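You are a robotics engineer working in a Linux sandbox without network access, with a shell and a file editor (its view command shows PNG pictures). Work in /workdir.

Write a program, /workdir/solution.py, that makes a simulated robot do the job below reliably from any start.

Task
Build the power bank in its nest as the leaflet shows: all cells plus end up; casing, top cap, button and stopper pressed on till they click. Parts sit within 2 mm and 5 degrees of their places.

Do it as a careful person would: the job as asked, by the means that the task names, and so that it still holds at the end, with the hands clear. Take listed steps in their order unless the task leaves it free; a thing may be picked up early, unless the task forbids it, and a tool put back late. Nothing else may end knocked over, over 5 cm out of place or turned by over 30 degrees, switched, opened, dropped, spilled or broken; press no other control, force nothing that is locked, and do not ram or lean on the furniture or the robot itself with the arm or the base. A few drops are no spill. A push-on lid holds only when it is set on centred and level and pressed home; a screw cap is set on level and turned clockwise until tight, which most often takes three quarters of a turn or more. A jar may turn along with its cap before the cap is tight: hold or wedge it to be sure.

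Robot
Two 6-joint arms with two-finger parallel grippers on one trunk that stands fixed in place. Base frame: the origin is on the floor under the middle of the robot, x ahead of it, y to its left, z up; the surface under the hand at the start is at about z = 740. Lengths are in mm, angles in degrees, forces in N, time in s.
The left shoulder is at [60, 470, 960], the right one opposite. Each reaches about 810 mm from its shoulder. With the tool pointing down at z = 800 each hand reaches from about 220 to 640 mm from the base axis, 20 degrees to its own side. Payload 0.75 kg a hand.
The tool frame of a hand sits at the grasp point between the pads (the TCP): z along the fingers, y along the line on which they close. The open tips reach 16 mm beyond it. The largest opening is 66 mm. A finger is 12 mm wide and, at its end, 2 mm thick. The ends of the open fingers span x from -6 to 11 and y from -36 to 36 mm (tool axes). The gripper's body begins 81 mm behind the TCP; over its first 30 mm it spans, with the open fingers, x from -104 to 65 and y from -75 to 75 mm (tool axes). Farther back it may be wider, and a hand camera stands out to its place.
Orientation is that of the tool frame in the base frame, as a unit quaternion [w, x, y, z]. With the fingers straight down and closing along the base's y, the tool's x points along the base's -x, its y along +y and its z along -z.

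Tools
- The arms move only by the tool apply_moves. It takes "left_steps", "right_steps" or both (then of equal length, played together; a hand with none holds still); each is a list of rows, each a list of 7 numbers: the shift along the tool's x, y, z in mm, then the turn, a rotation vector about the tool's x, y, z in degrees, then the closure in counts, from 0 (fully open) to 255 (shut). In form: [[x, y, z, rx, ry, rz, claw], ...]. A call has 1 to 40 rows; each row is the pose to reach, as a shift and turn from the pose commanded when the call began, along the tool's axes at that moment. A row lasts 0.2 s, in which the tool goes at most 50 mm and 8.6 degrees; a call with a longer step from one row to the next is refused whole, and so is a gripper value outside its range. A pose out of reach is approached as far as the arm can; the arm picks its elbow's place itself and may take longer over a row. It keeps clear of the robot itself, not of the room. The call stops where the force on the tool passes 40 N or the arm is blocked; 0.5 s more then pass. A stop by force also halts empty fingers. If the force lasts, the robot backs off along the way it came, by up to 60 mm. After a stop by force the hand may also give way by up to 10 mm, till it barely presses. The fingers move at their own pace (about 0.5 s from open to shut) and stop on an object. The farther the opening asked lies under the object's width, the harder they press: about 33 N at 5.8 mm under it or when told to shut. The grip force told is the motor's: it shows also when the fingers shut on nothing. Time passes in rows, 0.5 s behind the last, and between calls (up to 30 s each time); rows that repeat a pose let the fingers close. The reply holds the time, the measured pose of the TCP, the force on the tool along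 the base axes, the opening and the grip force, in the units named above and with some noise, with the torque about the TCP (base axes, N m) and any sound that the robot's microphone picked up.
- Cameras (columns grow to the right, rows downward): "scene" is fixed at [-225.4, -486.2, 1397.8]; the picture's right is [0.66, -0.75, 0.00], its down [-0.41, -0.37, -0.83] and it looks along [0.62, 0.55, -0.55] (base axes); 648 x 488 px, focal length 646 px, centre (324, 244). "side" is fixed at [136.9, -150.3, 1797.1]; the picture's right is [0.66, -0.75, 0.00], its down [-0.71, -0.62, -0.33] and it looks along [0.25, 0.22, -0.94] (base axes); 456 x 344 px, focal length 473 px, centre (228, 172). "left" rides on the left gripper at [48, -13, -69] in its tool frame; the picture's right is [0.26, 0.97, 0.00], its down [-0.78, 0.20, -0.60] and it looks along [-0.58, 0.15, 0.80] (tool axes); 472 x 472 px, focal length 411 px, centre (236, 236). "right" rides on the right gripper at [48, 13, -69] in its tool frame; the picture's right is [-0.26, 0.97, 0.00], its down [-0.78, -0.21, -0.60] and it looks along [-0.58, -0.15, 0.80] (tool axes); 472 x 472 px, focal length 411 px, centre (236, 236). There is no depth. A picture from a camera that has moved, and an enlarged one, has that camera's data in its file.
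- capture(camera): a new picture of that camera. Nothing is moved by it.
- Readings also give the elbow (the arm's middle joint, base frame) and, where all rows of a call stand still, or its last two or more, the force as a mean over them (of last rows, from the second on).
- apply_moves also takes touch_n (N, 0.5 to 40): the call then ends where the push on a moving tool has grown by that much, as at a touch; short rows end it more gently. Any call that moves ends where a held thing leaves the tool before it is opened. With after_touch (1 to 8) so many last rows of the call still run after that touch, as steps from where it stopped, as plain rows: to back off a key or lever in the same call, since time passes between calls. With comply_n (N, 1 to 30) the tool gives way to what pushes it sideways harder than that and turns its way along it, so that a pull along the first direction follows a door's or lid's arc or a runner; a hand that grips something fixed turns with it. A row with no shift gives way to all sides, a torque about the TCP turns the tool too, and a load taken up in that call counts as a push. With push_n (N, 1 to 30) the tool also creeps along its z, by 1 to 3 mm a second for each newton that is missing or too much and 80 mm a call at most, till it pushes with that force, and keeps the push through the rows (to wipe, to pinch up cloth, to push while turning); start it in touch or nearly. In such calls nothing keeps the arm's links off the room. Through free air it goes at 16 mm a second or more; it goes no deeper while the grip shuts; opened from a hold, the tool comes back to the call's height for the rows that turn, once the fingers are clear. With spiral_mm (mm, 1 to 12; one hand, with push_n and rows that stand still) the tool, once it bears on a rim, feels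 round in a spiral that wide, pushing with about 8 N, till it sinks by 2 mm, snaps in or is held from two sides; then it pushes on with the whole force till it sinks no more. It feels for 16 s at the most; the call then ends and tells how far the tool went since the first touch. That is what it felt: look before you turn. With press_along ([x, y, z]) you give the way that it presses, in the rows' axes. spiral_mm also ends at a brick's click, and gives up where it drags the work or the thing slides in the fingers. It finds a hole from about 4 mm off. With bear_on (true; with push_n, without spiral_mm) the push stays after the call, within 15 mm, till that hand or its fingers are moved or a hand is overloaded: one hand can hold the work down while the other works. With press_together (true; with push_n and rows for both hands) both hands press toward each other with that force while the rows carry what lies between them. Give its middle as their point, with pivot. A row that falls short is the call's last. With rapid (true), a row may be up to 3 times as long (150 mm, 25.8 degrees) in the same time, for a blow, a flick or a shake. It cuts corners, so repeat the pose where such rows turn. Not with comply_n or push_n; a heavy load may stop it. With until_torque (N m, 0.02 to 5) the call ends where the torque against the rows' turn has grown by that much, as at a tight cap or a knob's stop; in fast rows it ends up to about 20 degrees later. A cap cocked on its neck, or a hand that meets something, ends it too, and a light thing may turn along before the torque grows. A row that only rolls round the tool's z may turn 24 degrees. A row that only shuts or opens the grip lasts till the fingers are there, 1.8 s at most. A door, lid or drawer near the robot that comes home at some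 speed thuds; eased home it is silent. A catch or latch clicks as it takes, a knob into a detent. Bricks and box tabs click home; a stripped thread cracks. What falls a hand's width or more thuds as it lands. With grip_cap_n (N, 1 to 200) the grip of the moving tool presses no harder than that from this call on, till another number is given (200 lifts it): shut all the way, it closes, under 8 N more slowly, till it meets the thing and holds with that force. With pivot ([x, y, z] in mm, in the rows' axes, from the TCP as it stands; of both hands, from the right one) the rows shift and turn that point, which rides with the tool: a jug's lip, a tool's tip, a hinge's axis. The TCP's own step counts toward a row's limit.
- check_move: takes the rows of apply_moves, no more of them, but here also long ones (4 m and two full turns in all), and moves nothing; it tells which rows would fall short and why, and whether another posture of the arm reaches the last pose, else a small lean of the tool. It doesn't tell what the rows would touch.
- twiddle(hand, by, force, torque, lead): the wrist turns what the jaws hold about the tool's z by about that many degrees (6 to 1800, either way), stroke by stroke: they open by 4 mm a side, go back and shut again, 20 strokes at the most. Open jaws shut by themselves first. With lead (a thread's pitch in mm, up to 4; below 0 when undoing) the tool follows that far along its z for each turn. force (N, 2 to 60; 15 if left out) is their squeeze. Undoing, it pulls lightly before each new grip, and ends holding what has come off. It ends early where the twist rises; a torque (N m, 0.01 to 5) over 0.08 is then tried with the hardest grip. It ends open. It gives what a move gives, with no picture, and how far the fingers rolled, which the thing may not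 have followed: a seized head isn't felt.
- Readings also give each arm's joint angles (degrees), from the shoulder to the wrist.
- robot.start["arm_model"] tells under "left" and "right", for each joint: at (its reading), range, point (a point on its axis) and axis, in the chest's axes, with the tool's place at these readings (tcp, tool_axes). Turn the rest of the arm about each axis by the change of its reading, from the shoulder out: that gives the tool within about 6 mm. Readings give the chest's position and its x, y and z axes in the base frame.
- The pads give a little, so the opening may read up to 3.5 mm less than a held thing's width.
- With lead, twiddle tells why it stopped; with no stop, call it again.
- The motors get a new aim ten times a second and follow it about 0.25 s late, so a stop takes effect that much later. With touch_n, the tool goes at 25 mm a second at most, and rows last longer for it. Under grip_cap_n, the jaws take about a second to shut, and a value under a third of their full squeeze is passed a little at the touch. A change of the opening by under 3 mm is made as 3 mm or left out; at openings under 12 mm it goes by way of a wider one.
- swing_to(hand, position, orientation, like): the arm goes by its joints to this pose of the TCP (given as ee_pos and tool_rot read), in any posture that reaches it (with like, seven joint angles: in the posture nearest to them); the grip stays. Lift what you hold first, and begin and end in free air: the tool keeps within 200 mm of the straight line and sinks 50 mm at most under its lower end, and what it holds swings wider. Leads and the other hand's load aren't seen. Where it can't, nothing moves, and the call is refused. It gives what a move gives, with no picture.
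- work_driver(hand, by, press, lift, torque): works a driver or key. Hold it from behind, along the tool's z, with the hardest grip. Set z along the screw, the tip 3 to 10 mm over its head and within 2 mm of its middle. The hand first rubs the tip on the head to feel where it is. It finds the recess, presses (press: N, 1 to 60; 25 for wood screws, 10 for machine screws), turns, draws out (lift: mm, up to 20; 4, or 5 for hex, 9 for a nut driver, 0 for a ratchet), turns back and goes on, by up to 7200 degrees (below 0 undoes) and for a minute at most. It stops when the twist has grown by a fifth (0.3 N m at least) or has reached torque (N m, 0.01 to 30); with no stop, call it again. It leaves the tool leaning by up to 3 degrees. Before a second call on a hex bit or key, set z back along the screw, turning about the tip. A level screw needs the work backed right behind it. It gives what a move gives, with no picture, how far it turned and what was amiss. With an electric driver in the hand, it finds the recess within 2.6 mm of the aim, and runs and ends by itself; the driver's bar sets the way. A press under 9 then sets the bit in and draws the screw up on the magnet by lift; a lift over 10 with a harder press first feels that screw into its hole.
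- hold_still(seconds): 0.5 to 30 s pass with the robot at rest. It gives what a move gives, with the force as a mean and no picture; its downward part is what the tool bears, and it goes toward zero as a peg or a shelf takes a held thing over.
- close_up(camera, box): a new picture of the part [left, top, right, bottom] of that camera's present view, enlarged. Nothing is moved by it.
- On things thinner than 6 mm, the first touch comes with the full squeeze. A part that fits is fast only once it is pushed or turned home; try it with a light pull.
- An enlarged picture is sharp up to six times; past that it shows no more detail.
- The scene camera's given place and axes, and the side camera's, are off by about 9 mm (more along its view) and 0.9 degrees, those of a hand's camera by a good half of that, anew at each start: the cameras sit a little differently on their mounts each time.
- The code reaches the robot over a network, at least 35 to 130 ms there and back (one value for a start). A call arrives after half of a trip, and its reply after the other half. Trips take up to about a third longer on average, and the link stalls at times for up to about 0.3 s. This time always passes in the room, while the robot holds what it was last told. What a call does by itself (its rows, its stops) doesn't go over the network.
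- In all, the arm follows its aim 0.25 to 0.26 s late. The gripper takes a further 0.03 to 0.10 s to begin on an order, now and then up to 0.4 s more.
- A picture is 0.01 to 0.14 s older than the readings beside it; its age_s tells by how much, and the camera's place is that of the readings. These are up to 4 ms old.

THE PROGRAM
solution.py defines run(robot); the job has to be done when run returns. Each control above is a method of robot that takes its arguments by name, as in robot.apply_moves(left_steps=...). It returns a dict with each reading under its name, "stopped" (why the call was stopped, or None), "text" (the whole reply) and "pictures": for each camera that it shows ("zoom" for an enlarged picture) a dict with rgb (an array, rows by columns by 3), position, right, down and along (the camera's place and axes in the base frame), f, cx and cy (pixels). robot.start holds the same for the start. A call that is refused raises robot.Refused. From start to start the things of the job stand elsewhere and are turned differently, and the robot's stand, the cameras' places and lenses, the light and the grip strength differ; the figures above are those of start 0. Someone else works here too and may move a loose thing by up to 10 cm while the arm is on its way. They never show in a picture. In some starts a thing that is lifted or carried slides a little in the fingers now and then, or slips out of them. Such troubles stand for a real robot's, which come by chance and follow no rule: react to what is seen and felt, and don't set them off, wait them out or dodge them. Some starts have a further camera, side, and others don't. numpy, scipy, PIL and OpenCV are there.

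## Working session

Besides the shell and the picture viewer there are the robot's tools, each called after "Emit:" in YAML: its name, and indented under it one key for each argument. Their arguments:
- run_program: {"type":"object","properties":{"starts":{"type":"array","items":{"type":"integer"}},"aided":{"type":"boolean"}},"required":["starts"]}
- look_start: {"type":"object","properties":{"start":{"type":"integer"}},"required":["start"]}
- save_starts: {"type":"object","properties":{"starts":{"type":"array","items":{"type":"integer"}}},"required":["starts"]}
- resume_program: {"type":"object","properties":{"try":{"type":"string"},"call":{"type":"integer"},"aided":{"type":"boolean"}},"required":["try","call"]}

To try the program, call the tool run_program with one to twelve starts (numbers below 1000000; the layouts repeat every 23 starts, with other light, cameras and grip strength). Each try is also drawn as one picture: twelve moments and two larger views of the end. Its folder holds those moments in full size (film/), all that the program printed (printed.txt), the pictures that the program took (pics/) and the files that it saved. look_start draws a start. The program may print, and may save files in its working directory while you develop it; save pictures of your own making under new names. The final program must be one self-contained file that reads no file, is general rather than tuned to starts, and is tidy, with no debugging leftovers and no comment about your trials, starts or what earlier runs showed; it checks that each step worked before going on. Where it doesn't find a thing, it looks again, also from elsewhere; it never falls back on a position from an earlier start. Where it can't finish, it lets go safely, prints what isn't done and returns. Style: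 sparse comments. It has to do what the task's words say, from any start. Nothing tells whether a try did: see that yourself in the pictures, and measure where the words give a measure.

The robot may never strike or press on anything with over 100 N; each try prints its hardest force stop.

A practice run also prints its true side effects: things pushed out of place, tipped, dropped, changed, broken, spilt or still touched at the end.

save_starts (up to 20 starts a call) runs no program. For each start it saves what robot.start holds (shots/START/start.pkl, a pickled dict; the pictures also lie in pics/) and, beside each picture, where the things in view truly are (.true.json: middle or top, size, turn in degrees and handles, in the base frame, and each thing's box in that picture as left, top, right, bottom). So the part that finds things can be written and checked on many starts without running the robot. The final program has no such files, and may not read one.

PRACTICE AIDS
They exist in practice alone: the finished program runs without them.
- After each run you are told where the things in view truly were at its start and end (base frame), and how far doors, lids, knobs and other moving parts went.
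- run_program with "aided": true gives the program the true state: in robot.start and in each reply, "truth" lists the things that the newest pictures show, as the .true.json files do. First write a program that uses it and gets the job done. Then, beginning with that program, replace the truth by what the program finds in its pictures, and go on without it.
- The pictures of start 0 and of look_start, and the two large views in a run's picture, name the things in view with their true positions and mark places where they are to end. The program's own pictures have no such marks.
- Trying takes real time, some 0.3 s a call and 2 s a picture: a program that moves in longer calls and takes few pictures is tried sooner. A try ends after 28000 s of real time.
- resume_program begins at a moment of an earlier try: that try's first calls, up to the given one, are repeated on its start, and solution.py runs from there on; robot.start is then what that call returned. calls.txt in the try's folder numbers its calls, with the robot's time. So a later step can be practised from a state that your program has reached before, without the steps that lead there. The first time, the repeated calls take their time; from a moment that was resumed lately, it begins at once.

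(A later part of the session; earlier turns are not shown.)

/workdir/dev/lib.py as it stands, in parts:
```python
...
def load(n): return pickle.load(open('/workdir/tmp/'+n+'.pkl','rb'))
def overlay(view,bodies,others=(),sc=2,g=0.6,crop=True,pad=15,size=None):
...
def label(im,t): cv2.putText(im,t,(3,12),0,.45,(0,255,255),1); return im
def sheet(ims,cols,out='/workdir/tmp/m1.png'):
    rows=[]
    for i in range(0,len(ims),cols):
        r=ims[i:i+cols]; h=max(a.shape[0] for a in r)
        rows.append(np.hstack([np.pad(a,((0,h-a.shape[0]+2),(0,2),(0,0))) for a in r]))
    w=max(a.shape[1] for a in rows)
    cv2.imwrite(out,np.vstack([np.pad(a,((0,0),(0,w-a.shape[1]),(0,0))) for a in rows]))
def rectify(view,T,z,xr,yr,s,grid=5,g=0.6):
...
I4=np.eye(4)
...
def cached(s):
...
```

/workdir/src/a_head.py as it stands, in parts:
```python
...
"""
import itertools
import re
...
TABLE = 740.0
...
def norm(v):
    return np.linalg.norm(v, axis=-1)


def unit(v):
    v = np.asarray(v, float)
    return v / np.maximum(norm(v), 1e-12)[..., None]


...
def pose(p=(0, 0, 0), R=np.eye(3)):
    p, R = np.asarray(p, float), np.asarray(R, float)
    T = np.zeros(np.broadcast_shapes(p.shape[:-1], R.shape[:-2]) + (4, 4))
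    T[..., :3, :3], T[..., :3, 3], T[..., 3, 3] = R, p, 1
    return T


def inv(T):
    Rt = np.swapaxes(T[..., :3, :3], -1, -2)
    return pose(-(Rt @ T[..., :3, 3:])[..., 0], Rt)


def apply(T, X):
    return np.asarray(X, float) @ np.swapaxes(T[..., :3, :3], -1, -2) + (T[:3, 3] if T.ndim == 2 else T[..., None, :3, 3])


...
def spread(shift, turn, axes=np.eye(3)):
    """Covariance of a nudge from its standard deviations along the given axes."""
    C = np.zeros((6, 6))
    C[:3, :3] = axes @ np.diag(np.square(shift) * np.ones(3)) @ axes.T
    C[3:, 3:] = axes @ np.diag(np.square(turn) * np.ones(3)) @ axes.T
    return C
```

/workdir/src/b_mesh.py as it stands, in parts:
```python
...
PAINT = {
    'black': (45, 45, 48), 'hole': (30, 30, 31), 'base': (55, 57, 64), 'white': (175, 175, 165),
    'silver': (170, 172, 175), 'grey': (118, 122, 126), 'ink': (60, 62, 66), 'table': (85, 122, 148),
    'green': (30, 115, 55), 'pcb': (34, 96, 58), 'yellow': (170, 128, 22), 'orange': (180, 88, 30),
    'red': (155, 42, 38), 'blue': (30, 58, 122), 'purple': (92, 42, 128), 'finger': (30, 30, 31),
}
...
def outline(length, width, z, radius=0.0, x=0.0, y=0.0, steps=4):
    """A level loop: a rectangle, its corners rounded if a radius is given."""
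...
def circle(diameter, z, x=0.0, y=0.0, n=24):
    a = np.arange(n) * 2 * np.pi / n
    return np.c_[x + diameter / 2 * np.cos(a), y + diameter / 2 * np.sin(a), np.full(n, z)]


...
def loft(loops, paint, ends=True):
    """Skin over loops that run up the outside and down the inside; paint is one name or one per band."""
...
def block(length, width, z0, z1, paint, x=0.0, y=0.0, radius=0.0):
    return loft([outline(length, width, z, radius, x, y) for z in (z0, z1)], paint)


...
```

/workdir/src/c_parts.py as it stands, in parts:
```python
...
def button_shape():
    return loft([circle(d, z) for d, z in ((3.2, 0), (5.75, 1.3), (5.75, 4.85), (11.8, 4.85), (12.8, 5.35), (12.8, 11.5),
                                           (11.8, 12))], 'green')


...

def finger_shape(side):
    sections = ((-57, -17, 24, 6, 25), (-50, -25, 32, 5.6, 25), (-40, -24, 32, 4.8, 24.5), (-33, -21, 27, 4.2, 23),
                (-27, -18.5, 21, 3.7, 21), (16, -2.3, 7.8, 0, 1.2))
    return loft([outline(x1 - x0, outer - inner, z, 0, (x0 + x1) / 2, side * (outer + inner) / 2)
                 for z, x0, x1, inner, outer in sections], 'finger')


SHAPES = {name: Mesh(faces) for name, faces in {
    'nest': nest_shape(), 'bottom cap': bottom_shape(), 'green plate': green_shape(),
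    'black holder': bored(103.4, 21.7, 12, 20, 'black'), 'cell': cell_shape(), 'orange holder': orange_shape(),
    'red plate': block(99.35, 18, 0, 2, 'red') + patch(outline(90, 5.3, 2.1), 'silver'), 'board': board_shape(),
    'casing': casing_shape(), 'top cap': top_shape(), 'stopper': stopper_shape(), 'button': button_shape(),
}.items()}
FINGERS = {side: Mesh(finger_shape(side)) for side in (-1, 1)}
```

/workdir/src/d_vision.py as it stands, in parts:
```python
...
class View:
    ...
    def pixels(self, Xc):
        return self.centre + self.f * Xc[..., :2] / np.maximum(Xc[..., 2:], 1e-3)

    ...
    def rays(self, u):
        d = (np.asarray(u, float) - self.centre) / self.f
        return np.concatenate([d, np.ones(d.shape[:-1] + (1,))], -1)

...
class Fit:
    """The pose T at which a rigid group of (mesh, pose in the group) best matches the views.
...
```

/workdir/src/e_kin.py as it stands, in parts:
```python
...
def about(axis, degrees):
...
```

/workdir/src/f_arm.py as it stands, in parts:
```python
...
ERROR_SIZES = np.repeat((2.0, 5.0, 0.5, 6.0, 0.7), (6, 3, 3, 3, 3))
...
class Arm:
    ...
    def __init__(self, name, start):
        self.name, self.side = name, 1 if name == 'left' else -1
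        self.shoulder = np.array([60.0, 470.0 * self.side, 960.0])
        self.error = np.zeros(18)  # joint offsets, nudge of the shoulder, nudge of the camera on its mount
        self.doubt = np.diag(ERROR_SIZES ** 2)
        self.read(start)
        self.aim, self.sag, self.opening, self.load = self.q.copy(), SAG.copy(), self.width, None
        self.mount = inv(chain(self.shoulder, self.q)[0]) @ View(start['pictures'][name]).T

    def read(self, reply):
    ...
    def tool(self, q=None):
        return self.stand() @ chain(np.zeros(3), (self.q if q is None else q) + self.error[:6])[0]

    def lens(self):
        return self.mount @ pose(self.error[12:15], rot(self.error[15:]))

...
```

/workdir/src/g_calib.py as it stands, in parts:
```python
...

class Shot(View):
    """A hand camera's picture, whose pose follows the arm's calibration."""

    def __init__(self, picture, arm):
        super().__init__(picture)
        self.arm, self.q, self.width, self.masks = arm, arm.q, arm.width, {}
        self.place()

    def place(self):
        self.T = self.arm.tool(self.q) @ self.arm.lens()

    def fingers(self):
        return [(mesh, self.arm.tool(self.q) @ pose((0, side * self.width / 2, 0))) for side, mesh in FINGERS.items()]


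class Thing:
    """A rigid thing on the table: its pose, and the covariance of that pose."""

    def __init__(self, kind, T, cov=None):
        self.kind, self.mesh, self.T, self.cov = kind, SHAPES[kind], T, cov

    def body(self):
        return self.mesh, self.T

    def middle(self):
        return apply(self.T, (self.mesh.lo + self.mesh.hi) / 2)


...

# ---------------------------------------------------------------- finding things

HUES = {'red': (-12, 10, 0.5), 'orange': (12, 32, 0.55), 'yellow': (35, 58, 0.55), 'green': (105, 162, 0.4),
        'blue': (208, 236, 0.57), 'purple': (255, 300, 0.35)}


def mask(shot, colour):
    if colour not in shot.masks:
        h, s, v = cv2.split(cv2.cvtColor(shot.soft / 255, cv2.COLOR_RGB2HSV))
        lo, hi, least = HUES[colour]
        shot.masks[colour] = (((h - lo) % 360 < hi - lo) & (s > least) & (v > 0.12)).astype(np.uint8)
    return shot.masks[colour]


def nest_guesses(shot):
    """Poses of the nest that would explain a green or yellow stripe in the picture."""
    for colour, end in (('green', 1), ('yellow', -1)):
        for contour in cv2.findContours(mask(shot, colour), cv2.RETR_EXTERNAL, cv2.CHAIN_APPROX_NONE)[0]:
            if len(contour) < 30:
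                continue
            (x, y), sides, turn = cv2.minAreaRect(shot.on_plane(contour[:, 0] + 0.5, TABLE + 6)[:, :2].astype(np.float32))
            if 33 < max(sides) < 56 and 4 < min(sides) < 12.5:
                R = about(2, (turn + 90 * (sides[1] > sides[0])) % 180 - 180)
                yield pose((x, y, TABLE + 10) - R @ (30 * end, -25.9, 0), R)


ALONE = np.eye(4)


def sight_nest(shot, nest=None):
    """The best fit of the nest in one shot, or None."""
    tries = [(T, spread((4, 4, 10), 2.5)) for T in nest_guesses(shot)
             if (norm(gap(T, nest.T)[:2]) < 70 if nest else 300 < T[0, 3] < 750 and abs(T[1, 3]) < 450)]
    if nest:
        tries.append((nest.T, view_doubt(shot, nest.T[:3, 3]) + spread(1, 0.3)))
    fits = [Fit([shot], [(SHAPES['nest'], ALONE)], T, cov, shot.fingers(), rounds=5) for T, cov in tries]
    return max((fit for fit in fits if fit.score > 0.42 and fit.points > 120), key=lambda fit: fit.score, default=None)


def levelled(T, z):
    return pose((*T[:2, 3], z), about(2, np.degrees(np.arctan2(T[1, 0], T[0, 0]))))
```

View /workdir/tmp/m1.png

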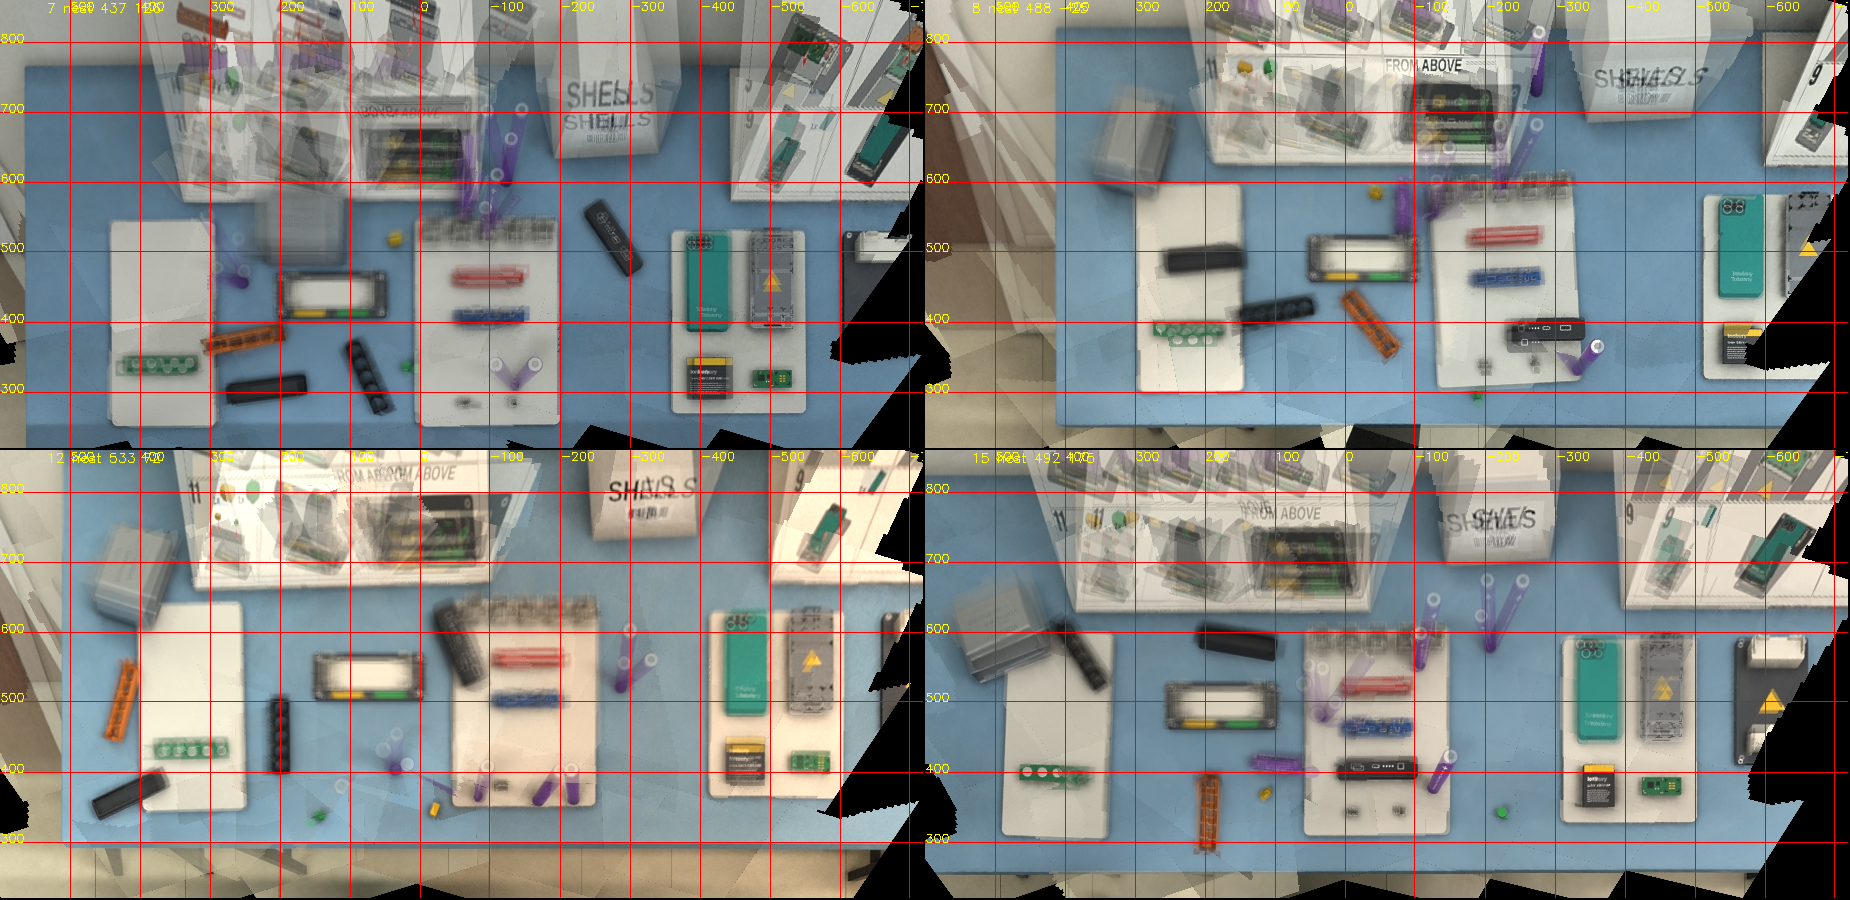

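```bash
cd /workdir; cat > dev/t22.py <<'E'
exec(open('/workdir/dev/lib.py').read())
A,S,T,nest=cached(12)
b=[t for t in T if t['name']=='control board'][0]
sh=S[11]; 
V=[x for x in S if x.arm is A[1]]
f=Fit([S[5],S[11],S[3]],[(SHAPES['board'],I4)],pose((*b['centre'][:2],753),about(2,b['yaw'])),spread((5,5,.1),1)); print(f.T[:3,3],f.score)
M=levelled(f.T,746)@pose((0,-2,0))
ims=[]
for i in (5,11):
    ims.append(label(rectify(S[i],M,0,(-115,115),(-160,160),2.4,20),'z0 %d'%i))
ims.append(label(rectify(S[11],M,20,(-115,115),(-160,160),2.4,20),'z20'))
sheet(ims,3)
E
export OMP_NUM_THREADS=1 OPENBLAS_NUM_THREADS=1; timeout 500 python3 dev/t22.py; cat shots/12/pics/000_scene.true.json | python3 -c "
import json,sys
for t in json.load(sys.stdin)['things']: print(t)" | cut -c1-200
```

```text
[ 496.05 -147.27  753.05] 0.4466264841279462
{'name': 'bottom cap', 'centre': [370.0, 415.0, 750.0], 'size': [110.0, 29.0, 11.0], 'yaw': 114.0, 'tilt': 5, 'foot_top_z': [740.0, 760.0], 'box': [245, 156, 255, 169]}
{'name': 'green contact plate', 'centre': [434.0, 326.0, 754.0], 'size': [104.0, 22.0, 3.0], 'yaw': -89.0, 'tilt': 0, 'foot_top_z': [753.0, 756.0]}
{'name': 'black cell holder', 'centre': [456.0, 200.0, 746.0], 'size': [104.0, 22.0, 12.0], 'yaw': -179.0, 'tilt': 0, 'foot_top_z': [740.0, 752.0], 'box': [308, 216, 358, 236]}
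{'name': 'round cell', 'centre': [410.0, 37.0, 772.0], 'size': [18.0, 18.0, 65.0], 'yaw': -162.0, 'tilt': 0, 'foot_top_z': [740.0, 805.0], 'box': [316, 261, 328, 299]}
{'name': 'round cell', 'centre': [368.0, -81.0, 778.0], 'size': [18.0, 18.0, 65.0], 'yaw': -112.0, 'tilt': 0, 'foot_top_z': [746.0, 811.0], 'box': [303, 318, 317, 358]}
{'name': 'round cell', 'centre': [363.0, -163.0, 778.0], 'size': [18.0, 18.0, 65.0], 'yaw': 68.0, 'tilt': 0, 'foot_top_z': [746.0, 811.0], 'box': [311, 365, 326, 407]}
{'name': 'round cell', 'centre': [364.0, -217.0, 778.0], 'size': [18.0, 18.0, 65.0], 'yaw': -135.0, 'tilt': 0, 'foot_top_z': [746.0, 811.0], 'box': [321, 400, 337, 443]}
{'name': 'round cell', 'centre': [528.0, -284.0, 772.0], 'size': [18.0, 18.0, 65.0], 'yaw': 41.0, 'tilt': 0, 'foot_top_z': [740.0, 805.0], 'box': [465, 425, 489, 468]}
{'name': 'orange cell holder', 'centre': [499.0, 425.0, 751.0], 'size': [104.0, 22.0, 15.0], 'yaw': 165.0, 'tilt': 20, 'foot_top_z': [740.0, 762.0], 'box': [302, 152, 350, 162]}
{'name': 'red contact plate', 'centre': [558.0, -145.0, 754.0], 'size': [100.0, 19.0, 2.0], 'yaw': -90.0, 'tilt': 0, 'foot_top_z': [753.0, 755.0], 'box': [436, 334, 475, 393]}
{'name': 'control board', 'centre': [502.0, -145.0, 758.0], 'size': [100.0, 19.0, 11.0], 'yaw': -90.0, 'tilt': 0, 'foot_top_z': [753.0, 764.0], 'box': [398, 341, 435, 400]}
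{'name': 'outer casing', 'centre': [667.0, 405.0, 759.0], 'size': [110.0, 29.0, 82.0], 'yaw': 162.0, 'tilt': 91, 'foot_top_z': [740.0, 777.0], 'box': [378, 133, 433, 167]}
{'name': 'top cap', 'centre': [577.0, -46.0, 751.0], 'size': [110.0, 29.0, 10.0], 'yaw': 22.0, 'tilt': 0, 'foot_top_z': [746.0, 756.0], 'box': [408, 290, 474, 333]}
{'name': 'power button', 'centre': [341.0, 143.0, 746.0], 'size': [13.0, 13.0, 12.0], 'yaw': -101.0, 'tilt': 0, 'foot_top_z': [740.0, 752.0], 'box': [265, 251, 273, 259]}
{'name': 'dust stopper', 'centre': [348.0, -18.0, 746.0], 'size': [17.0, 10.0, 12.0], 'yaw': 158.0, 'tilt': 0, 'foot_top_z': [740.0, 752.0], 'box': [283, 318, 296, 328]}
{'name': 'cell mat', 'centre': [500.0, -145.0, 750.0], 'size': [205.0, 290.0, 20.0], 'yaw': -90.0, 'tilt': 0, 'foot_top_z': [740.0, 760.0], 'box': [298, 305, 545, 461]}
```

View /workdir/tmp/m1.png

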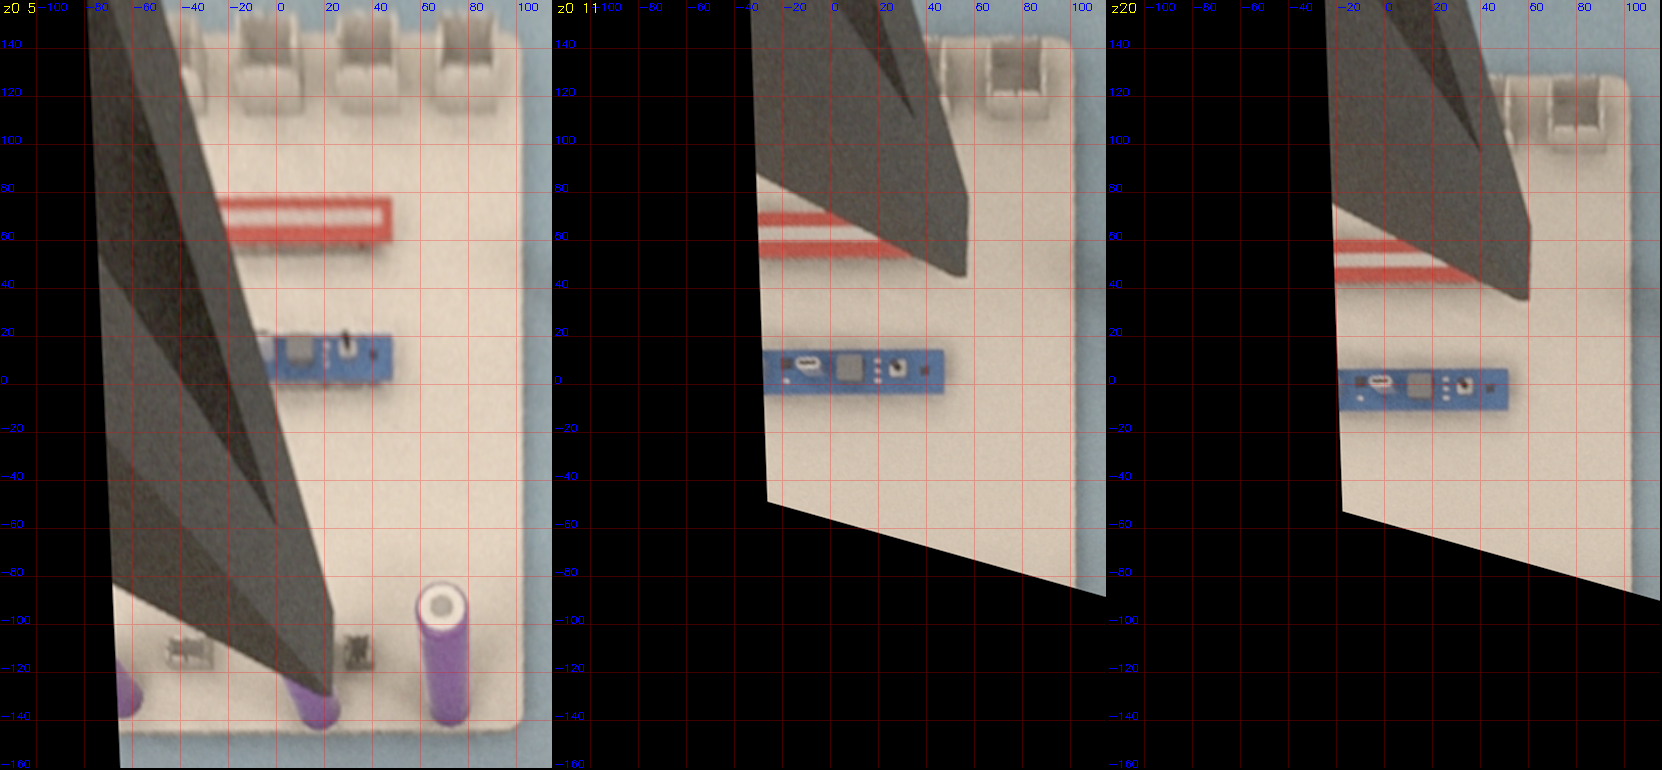

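```bash
cd /workdir; python3 - <<'E'
s=open('/workdir/src/c_parts.py').read()
s=s.replace('''def finger_shape(side):''','''def cell_mat_shape():
    faces = block(205, 290, 0, 6, 'white', radius=6)
    for k in range(-2, 3):
        faces += loft([outline(size, size, z, 0, 40 * k, 122) for size, z in ((26, 6), (26, 20), (21, 20), (21, 6))], 'white')
    return faces + block(20, 13, 6, 11, 'white', -35, -114) + block(13, 13, 6, 11, 'white', 35, -114)


def leaflet_shape():
    return loft([outline(420, 193, 0, 0, 0, 86.5), outline(420, 10, 265, 0, 0, 130)], 'white')


def finger_shape(side):''')
s=s.replace("""'button': button_shape(),
""","""'button': button_shape(),
    'cell mat': cell_mat_shape(), 'narrow mat': block(150, 290, 0, 6, 'white', radius=6), 'leaflet': leaflet_shape(),
    'box': block(150, 110, 0, 110, 'white', 0, 45),
""")
open('/workdir/src/c_parts.py','w').write(s)

s=open('/workdir/src/b_mesh.py').read()
s+='''
    @functools.cached_property
    def skin(self):
        """Points all over the surface, close enough to leave no gap in a height map."""
        points = []
        for tri in self.tri:
            a, b, c = np.roll(tri, -np.argmin(norm(np.roll(tri, -1, 0) - np.roll(tri, -2, 0))), 0)
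            s = np.linspace(0, 1, int(max(norm(b - a), norm(c - a)) / 1.2) + 2)[:, None, None]
            t = np.linspace(0, 1, int(norm(c - b) / 1.2) + 2)[:, None]
            points.append((a + s * (b - a + t * (c - b))).reshape(-1, 3))
        points = np.concatenate(points)
        return points[np.unique(np.floor(points / 0.9) @ (1, 2 ** 12, 2 ** 24), return_index=True)[1]]
'''
open('/workdir/src/b_mesh.py','w').write(s)
s=open('/workdir/src/a_head.py').read()
s=s.replace("import itertools","import functools\nimport itertools")
open('/workdir/src/a_head.py','w').write(s)

s=open('/workdir/src/g_calib.py').read()
i=s.index("# ---------------------------------------------------------------- finding things")
head,tail=s[:i],s[i:]
a=head.index("class Shot"); b=head.index("class Thing")
head=head[:a]+head[b:]
open('/workdir/src/g_calib.py','w').write(head.rstrip()+'\n')
j=tail.index("def nest_guesses")
open('/workdir/src/h_find.py','w').write('''

# ---------------------------------------------------------------- finding things

HUES = {'red': (-12, 10, 0.5), 'orange': (12, 32, 0.55), 'yellow': (35, 58, 0.5), 'green': (105, 162, 0.4),
        'blue': (208, 240, 0.55), 'purple': (255, 305, 0.3)}
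TABLE_TONE = np.array([102.0, 127, 142])
NEST_PAINT = {'black': 'base', 'grey': 'base', 'green': 'green', 'yellow': 'yellow'}


class Shot(View):
    """A hand camera's picture, whose pose follows the arm's calibration."""

    def __init__(self, picture, arm):
        super().__init__(picture)
        self.arm, self.q, self.width, self.masks = arm, arm.q, arm.width, {}
        self.place()
        some = self.soft[::4, ::4]
        h, s, v = cv2.split(cv2.cvtColor(some / 255, cv2.COLOR_RGB2HSV))
        table = (h > 180) & (h < 225) & (s > 0.18) & (s < 0.5) & (v > 0.3)
        if table.sum() > 300:
            arm.balance = TABLE_TONE / np.median(some[table], 0)
        self.balance = arm.balance.astype(np.float32)

    def place(self):
        self.T = self.arm.tool(self.q) @ self.arm.lens()

    def fingers(self):
        return [(mesh, self.arm.tool(self.q) @ pose((0, side * self.width / 2, 0))) for side, mesh in FINGERS.items()]

    def mask(self, colour):
        if not self.masks:
            rgb = self.soft * self.balance
            h, s, v = cv2.split(cv2.cvtColor(rgb / 255, cv2.COLOR_RGB2HSV))
            found = {name: ((h - lo) % 360 < hi - lo) & (s > least) & (v > 0.12) for name, (lo, hi, least) in HUES.items()}
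            logs = np.log((rgb + 2) / (TABLE_TONE + 2).astype(np.float32))
            light, warmth = logs[..., 1], logs[..., 0] - logs[..., 2]
            found['black'] = (light < -0.45) & (((s < 0.25) & (warmth > 0.15)) | (light < -1.3))
            found['grey'] = (light > -0.6) & (light < 0.3) & (s < 0.2) & (warmth > 0.2) & (warmth + 0.3 * light < 0.46)
            found['not table'] = (np.abs(warmth) > 0.2) | (light < -0.9)
            self.masks = {name: m.astype(np.uint8) for name, m in found.items()}
        return self.masks[colour]

    def cover(self, bodies, paint=None, margin=2):
        """Where in the picture the bodies, or their faces of one paint, should show."""
        image = np.zeros(self.size[::-1], np.uint8)
        for mesh, T in bodies:
            tri = apply(inv(self.T) @ T, mesh.tri)
            front = (np.sum(np.cross(tri[:, 1], tri[:, 2]) * tri[:, 0], 1) < 0) & (tri[:, :, 2].min(1) > 3)
            corners = np.rint(self.pixels(tri) - 0.5).astype(np.int32)
            for k in np.argsort(mesh.tri[:, :, 2].mean(1)):
                if front[k]:
                    cv2.fillConvexPoly(image, corners[k], int(paint in (None, list(PAINT)[mesh.paint[k]])))
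        return cv2.dilate(image, np.ones((2 * margin + 1,) * 2, np.uint8))

    @functools.cached_property
    def clear(self):
        """The pixels that look down at the table past the fingers."""
        u = np.stack(np.meshgrid(*(np.linspace(0, n, 30) for n in self.size)), -1)
        steep = cv2.resize((unit(self.rays(u)) @ -self.T[2, :3]).astype(np.float32), tuple(self.size)) > 0.45
        return steep.astype(np.uint8) * (1 - self.cover(self.fingers(), margin=8))


'''+tail[j:].replace("mask(shot, colour)","shot.mask(colour)")+'''

GRID, ORIGIN, EXTENT = 2.0, np.array([180.0, -640.0]), (370, 650)


def cell_of(X):
    """Row and column of points in the maps of the table."""
    at = np.clip(np.rint((X[..., :2] - ORIGIN) / GRID).astype(int), 0, np.array(EXTENT) - 1)
    return at[..., 0], at[..., 1]


class Evidence:
    """Maps of how much of a colour the shots show at some height over the table."""

    def __init__(self, shots, nest):
        self.shots, self.nest, self.layers, self.maps = shots, nest, {}, {}

    def at(self, colour, z):
        if colour not in self.layers:
            self.layers[colour] = []
            for shot in self.shots:
                valid = shot.clear
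                if colour in NEST_PAINT:
                    valid = valid * (1 - shot.cover([self.nest.body()], NEST_PAINT[colour]))
                self.layers[colour].append(np.dstack([shot.mask(colour) * valid, valid]) * np.uint8(255))
        z = 2 * round(z / 2)
        if (colour, z) not in self.maps:
            plane = np.array([[0, GRID, ORIGIN[0]], [GRID, 0, ORIGIN[1]], [0, 0, z], [0, 0, 1]])
            total = np.zeros(EXTENT + (2,), np.float32)
            for shot, layer in zip(self.shots, self.layers[colour]):
                K = np.array([[shot.f, 0, shot.centre[0] - 0.5], [0, shot.f, shot.centre[1] - 0.5], [0, 0, 1]])
                total += cv2.warpPerspective(layer, K @ (inv(shot.T) @ plane)[:3], EXTENT[::-1],
                                             flags=cv2.WARP_INVERSE_MAP | cv2.INTER_LINEAR)
            self.maps[colour, z] = total[..., 0] / (total[..., 1] + 40), total[..., 1] / 255
        return self.maps[colour, z]

    def search(self, colour, slices, yaws, allowed, most, least, ring=0.5):
        """Peaks (score, x, y, yaw) of how well level slices (z, outline) lie in the colour, with little of it round them."""
        rows, columns = np.nonzero(allowed & (self.at(colour, slices[0][0])[0] > -1))
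        if not len(rows):
            return []
        half = int(max(norm(points).max() for _, points in slices) / GRID) + 6
        window = np.s_[max(rows.min() - half, 0):rows.max() + half, max(columns.min() - half, 0):columns.max() + half]
        scores = []
        for yaw in yaws:
            each = []
            for z, points in slices:
                inner = np.zeros((2 * half + 1,) * 2, np.uint8)
                corners = (points @ about(2, yaw)[:2, :2].T)[:, ::-1] / GRID + half
                cv2.fillConvexPoly(inner, np.rint(corners * 16).astype(np.int32), 1, shift=4)
                outer = cv2.dilate(inner, np.ones((7, 7), np.uint8)) - inner
                inner = cv2.erode(inner, np.ones((3, 3), np.uint8)) if inner.sum() > 60 else inner
                kernel = (inner / inner.sum() - ring * outer / outer.sum()).astype(np.float32)
                each.append(cv2.filter2D(self.at(colour, z)[0][window], -1, kernel))
            scores.append(0.5 * (np.min(each, 0) + np.mean(each, 0)))
        best, which = np.max(scores, 0) * allowed[window], np.argmax(scores, 0)
        peaks = []
        for _ in range(most):
            i, j = np.unravel_index(np.argmax(best), best.shape)
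            if best[i, j] < least:
                break
            peaks.append((best[i, j], *(ORIGIN + GRID * np.array([i + window[0].start, j + window[1].start])), yaws[which[i, j]]))
            cv2.circle(best, (int(j), int(i)), max(half - 6, 12) * 2 // 3, 0, -1)
        return peaks


def region(x0, x1, y0, y1):
    allowed = np.zeros(EXTENT, bool)
    (i0, i1), (j0, j1) = cell_of(np.array([[x0, y0], [x1, y1]]))
    allowed[i0:i1, j0:j1] = True
    return allowed


def find_furniture(evidence):
    """The mats on either side of the nest, and the leaflet and the box behind it."""
    x, y = evidence.nest.T[:2, 3]
    things = []
    for kind, z, length, width, area in (
            ('cell mat', 6, 205, 290, (-140, 40, -340, -140)), ('narrow mat', 6, 150, 290, (-140, 40, 130, 360)),
            ('leaflet', 0, 420, 20, (110, 200, -110, 110)), ('box', 0, 150, 20, (150, 270, -480, -280))):
        slices = [(TABLE + z, outline(length, width, 0)[:, :2])]
        for _, px, py, yaw in evidence.search('not table', slices, np.arange(-102, -77, 1.5),
                                              region(*np.add(area, (x, x, y, y))), 1, 0.3, ring=0.8):
            things.append(Thing(kind, pose((px, py, TABLE), about(2, yaw))))
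    return things
''')
s=open('/workdir/src/f_arm.py').read()
s=s.replace("        self.doubt = np.diag(ERROR_SIZES ** 2)\n","        self.doubt, self.balance = np.diag(ERROR_SIZES ** 2), np.ones(3)\n")
open('/workdir/src/f_arm.py','w').write(s)
E
cat > dev/t23.py <<'E'
exec(open('/workdir/dev/lib.py').read())
ims=[]
for s in range(23):
    A,S,T,nest=cached(s); t0=time.time(); E=Evidence(S,nest); F=find_furniture(E); out=[]
    for f in F:
        nm={'cell mat':'cell mat','narrow mat':'narrow parts mat','leaflet':'leaflet'}.get(f.kind); t=[t for t in T if t['name']==nm]
        yaw=np.degrees(np.arctan2(f.T[1,0],f.T[0,0]))
        out.append('%s %d %d %.0f'%(f.kind[:4],*(f.T[:2,3]-nest.T[:2,3]),yaw)+(' (err %d %d %.0f)'%(*(f.T[:2,3]+((86.5,0) if nm=='leaflet' else 0)-t[0]['centre'][:2]),yaw-t[0]['yaw']) if t else ''))
    print(s,'%.1fs'%(time.time()-t0),' | '.join(out))
    if s in(8,14):
        for i in (3,5,8,11): ims.append(overlay(S[i],[f.body() for f in F],S[i].fingers(),sc=1,crop=False))
sheet(ims,4)
E
export OMP_NUM_THREADS=1 OPENBLAS_NUM_THREADS=1; timeout 500 python3 dev/t23.py
```

```text
0 0.6s cell -43 -219 -92 (err -4 -5 -2) | narr -27 292 -96 (err 4 -6 -1) | leaf 144 -1 -92 (err 1 -7 -2) | box 200 -395 -88
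1 0.6s cell -61 -234 -88 (err -2 1 0) | narr -51 291 -102 (err -2 2 7) | leaf 144 1 -90 (err 1 3 0) | box 208 -392 -87
2 0.6s cell -41 -218 -90 (err -6 1 0) | narr -67 263 -90 (err -6 -1 1) | leaf 138 53 -88 (err -2 -1 0) | box 212 -392 -87
3 0.6s cell -46 -202 -88 (err -5 -4 -0) | narr -34 227 -90 (err -2 -5 -1) | leaf 145 -2 -90 | box 205 -396 -88
4 0.6s cell -58 -228 -96 (err -1 0 -1) | narr -56 281 -99 (err -4 -4 -1) | leaf 133 -14 -88 | box 211 -392 -87
5 0.7s cell -63 -236 -93 (err 4 -3 0) | narr -49 269 -96 (err 6 -4 -0) | leaf 146 1 -90 (err 9 -3 0) | box 210 -394 -87
6 0.6s cell -55 -229 -93 (err -1 2 0) | narr -75 276 -90 (err -2 -1 0) | leaf 150 -15 -92 (err 1 3 -0) | box 210 -391 -87
7 0.6s cell -39 -220 -90 (err -2 1 0) | narr -41 237 -90 (err -4 -1 0) | leaf 144 15 -90 | box 208 -390 -87
8 0.6s cell -34 -200 -87 (err -2 1 0) | narr -44 245 -90 (err -3 -1 0) | leaf 145 13 -90 (err 1 13 0) | box 209 -392 -87
9 0.6s cell -41 -219 -90 (err -2 -3 0) | narr -63 268 -92 (err 0 -3 0) | leaf 152 6 -88 | box 210 -395 -88
10 0.7s cell -38 -219 -88 (err -2 9 2) | narr -50 282 -94 (err -7 7 0) | leaf 149 42 -90 (err -1 12 1) | box 219 -391 -87
11 0.6s cell -67 -197 -92 (err -1 -3 -0) | narr -59 252 -94 (err 5 -4 -0) | leaf 144 0 -90 | box 206 -393 -88
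12 0.6s cell -43 -220 -92 (err -10 -3 -2) | narr -43 251 -88 (err -5 -3 0) | leaf 138 43 -88 | box 206 -392 -87
13 0.7s cell -40 -218 -92 (err -4 1 -2) | narr -34 257 -90 (err -2 -2 0) | leaf 145 -12 -90 (err 0 -13 0) | box 207 -394 -88
14 0.6s cell -60 -220 -93 (err -3 -3 0) | narr -64 255 -94 (err 3 -3 -2) | leaf 147 -24 -88 | box 205 -394 -88
15 0.6s cell -40 -219 -90 (err 2 1 0) | narr -42 232 -93 (err 1 -1 -1) | leaf 145 0 -90 | box 215 -393 -87
16 0.7s cell -40 -220 -90 (err -2 1 0) | narr -44 249 -90 (err -3 0 0) | leaf 145 0 -90 | box 209 -394 -87
17 0.7s cell -42 -205 -88 (err -2 -1 -0) | narr -70 268 -88 (err -1 -2 0) | leaf 139 38 -90 (err 1 -2 0) | box 211 -391 -87
18 0.6s cell -47 -204 -94 (err -1 2 -0) | narr -33 263 -86 (err 0 0 -0) | leaf 152 9 -90 (err 2 0 0) | box 210 -394 -87
19 0.6s cell -48 -255 -87 (err -5 -1 0) | narr -48 276 -81 (err -4 -2 0) | leaf 147 6 -92 (err -1 2 -0) | box 211 -393 -87
20 0.6s cell -47 -239 -87 (err 2 -1 -1) | narr -57 252 -88 (err 4 -1 0) | leaf 148 0 -90 | box 210 -393 -87
21 0.6s cell -39 -219 -90 (err -2 3 0) | narr -47 274 -80 (err -6 2 0) | leaf 146 -3 -90 | box 212 -391 -87
22 0.6s cell -40 -220 -90 (err 2 3 0) | narr -44 249 -94 (err 0 1 -0) | leaf 143 45 -88 | box 211 -392 -87
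```

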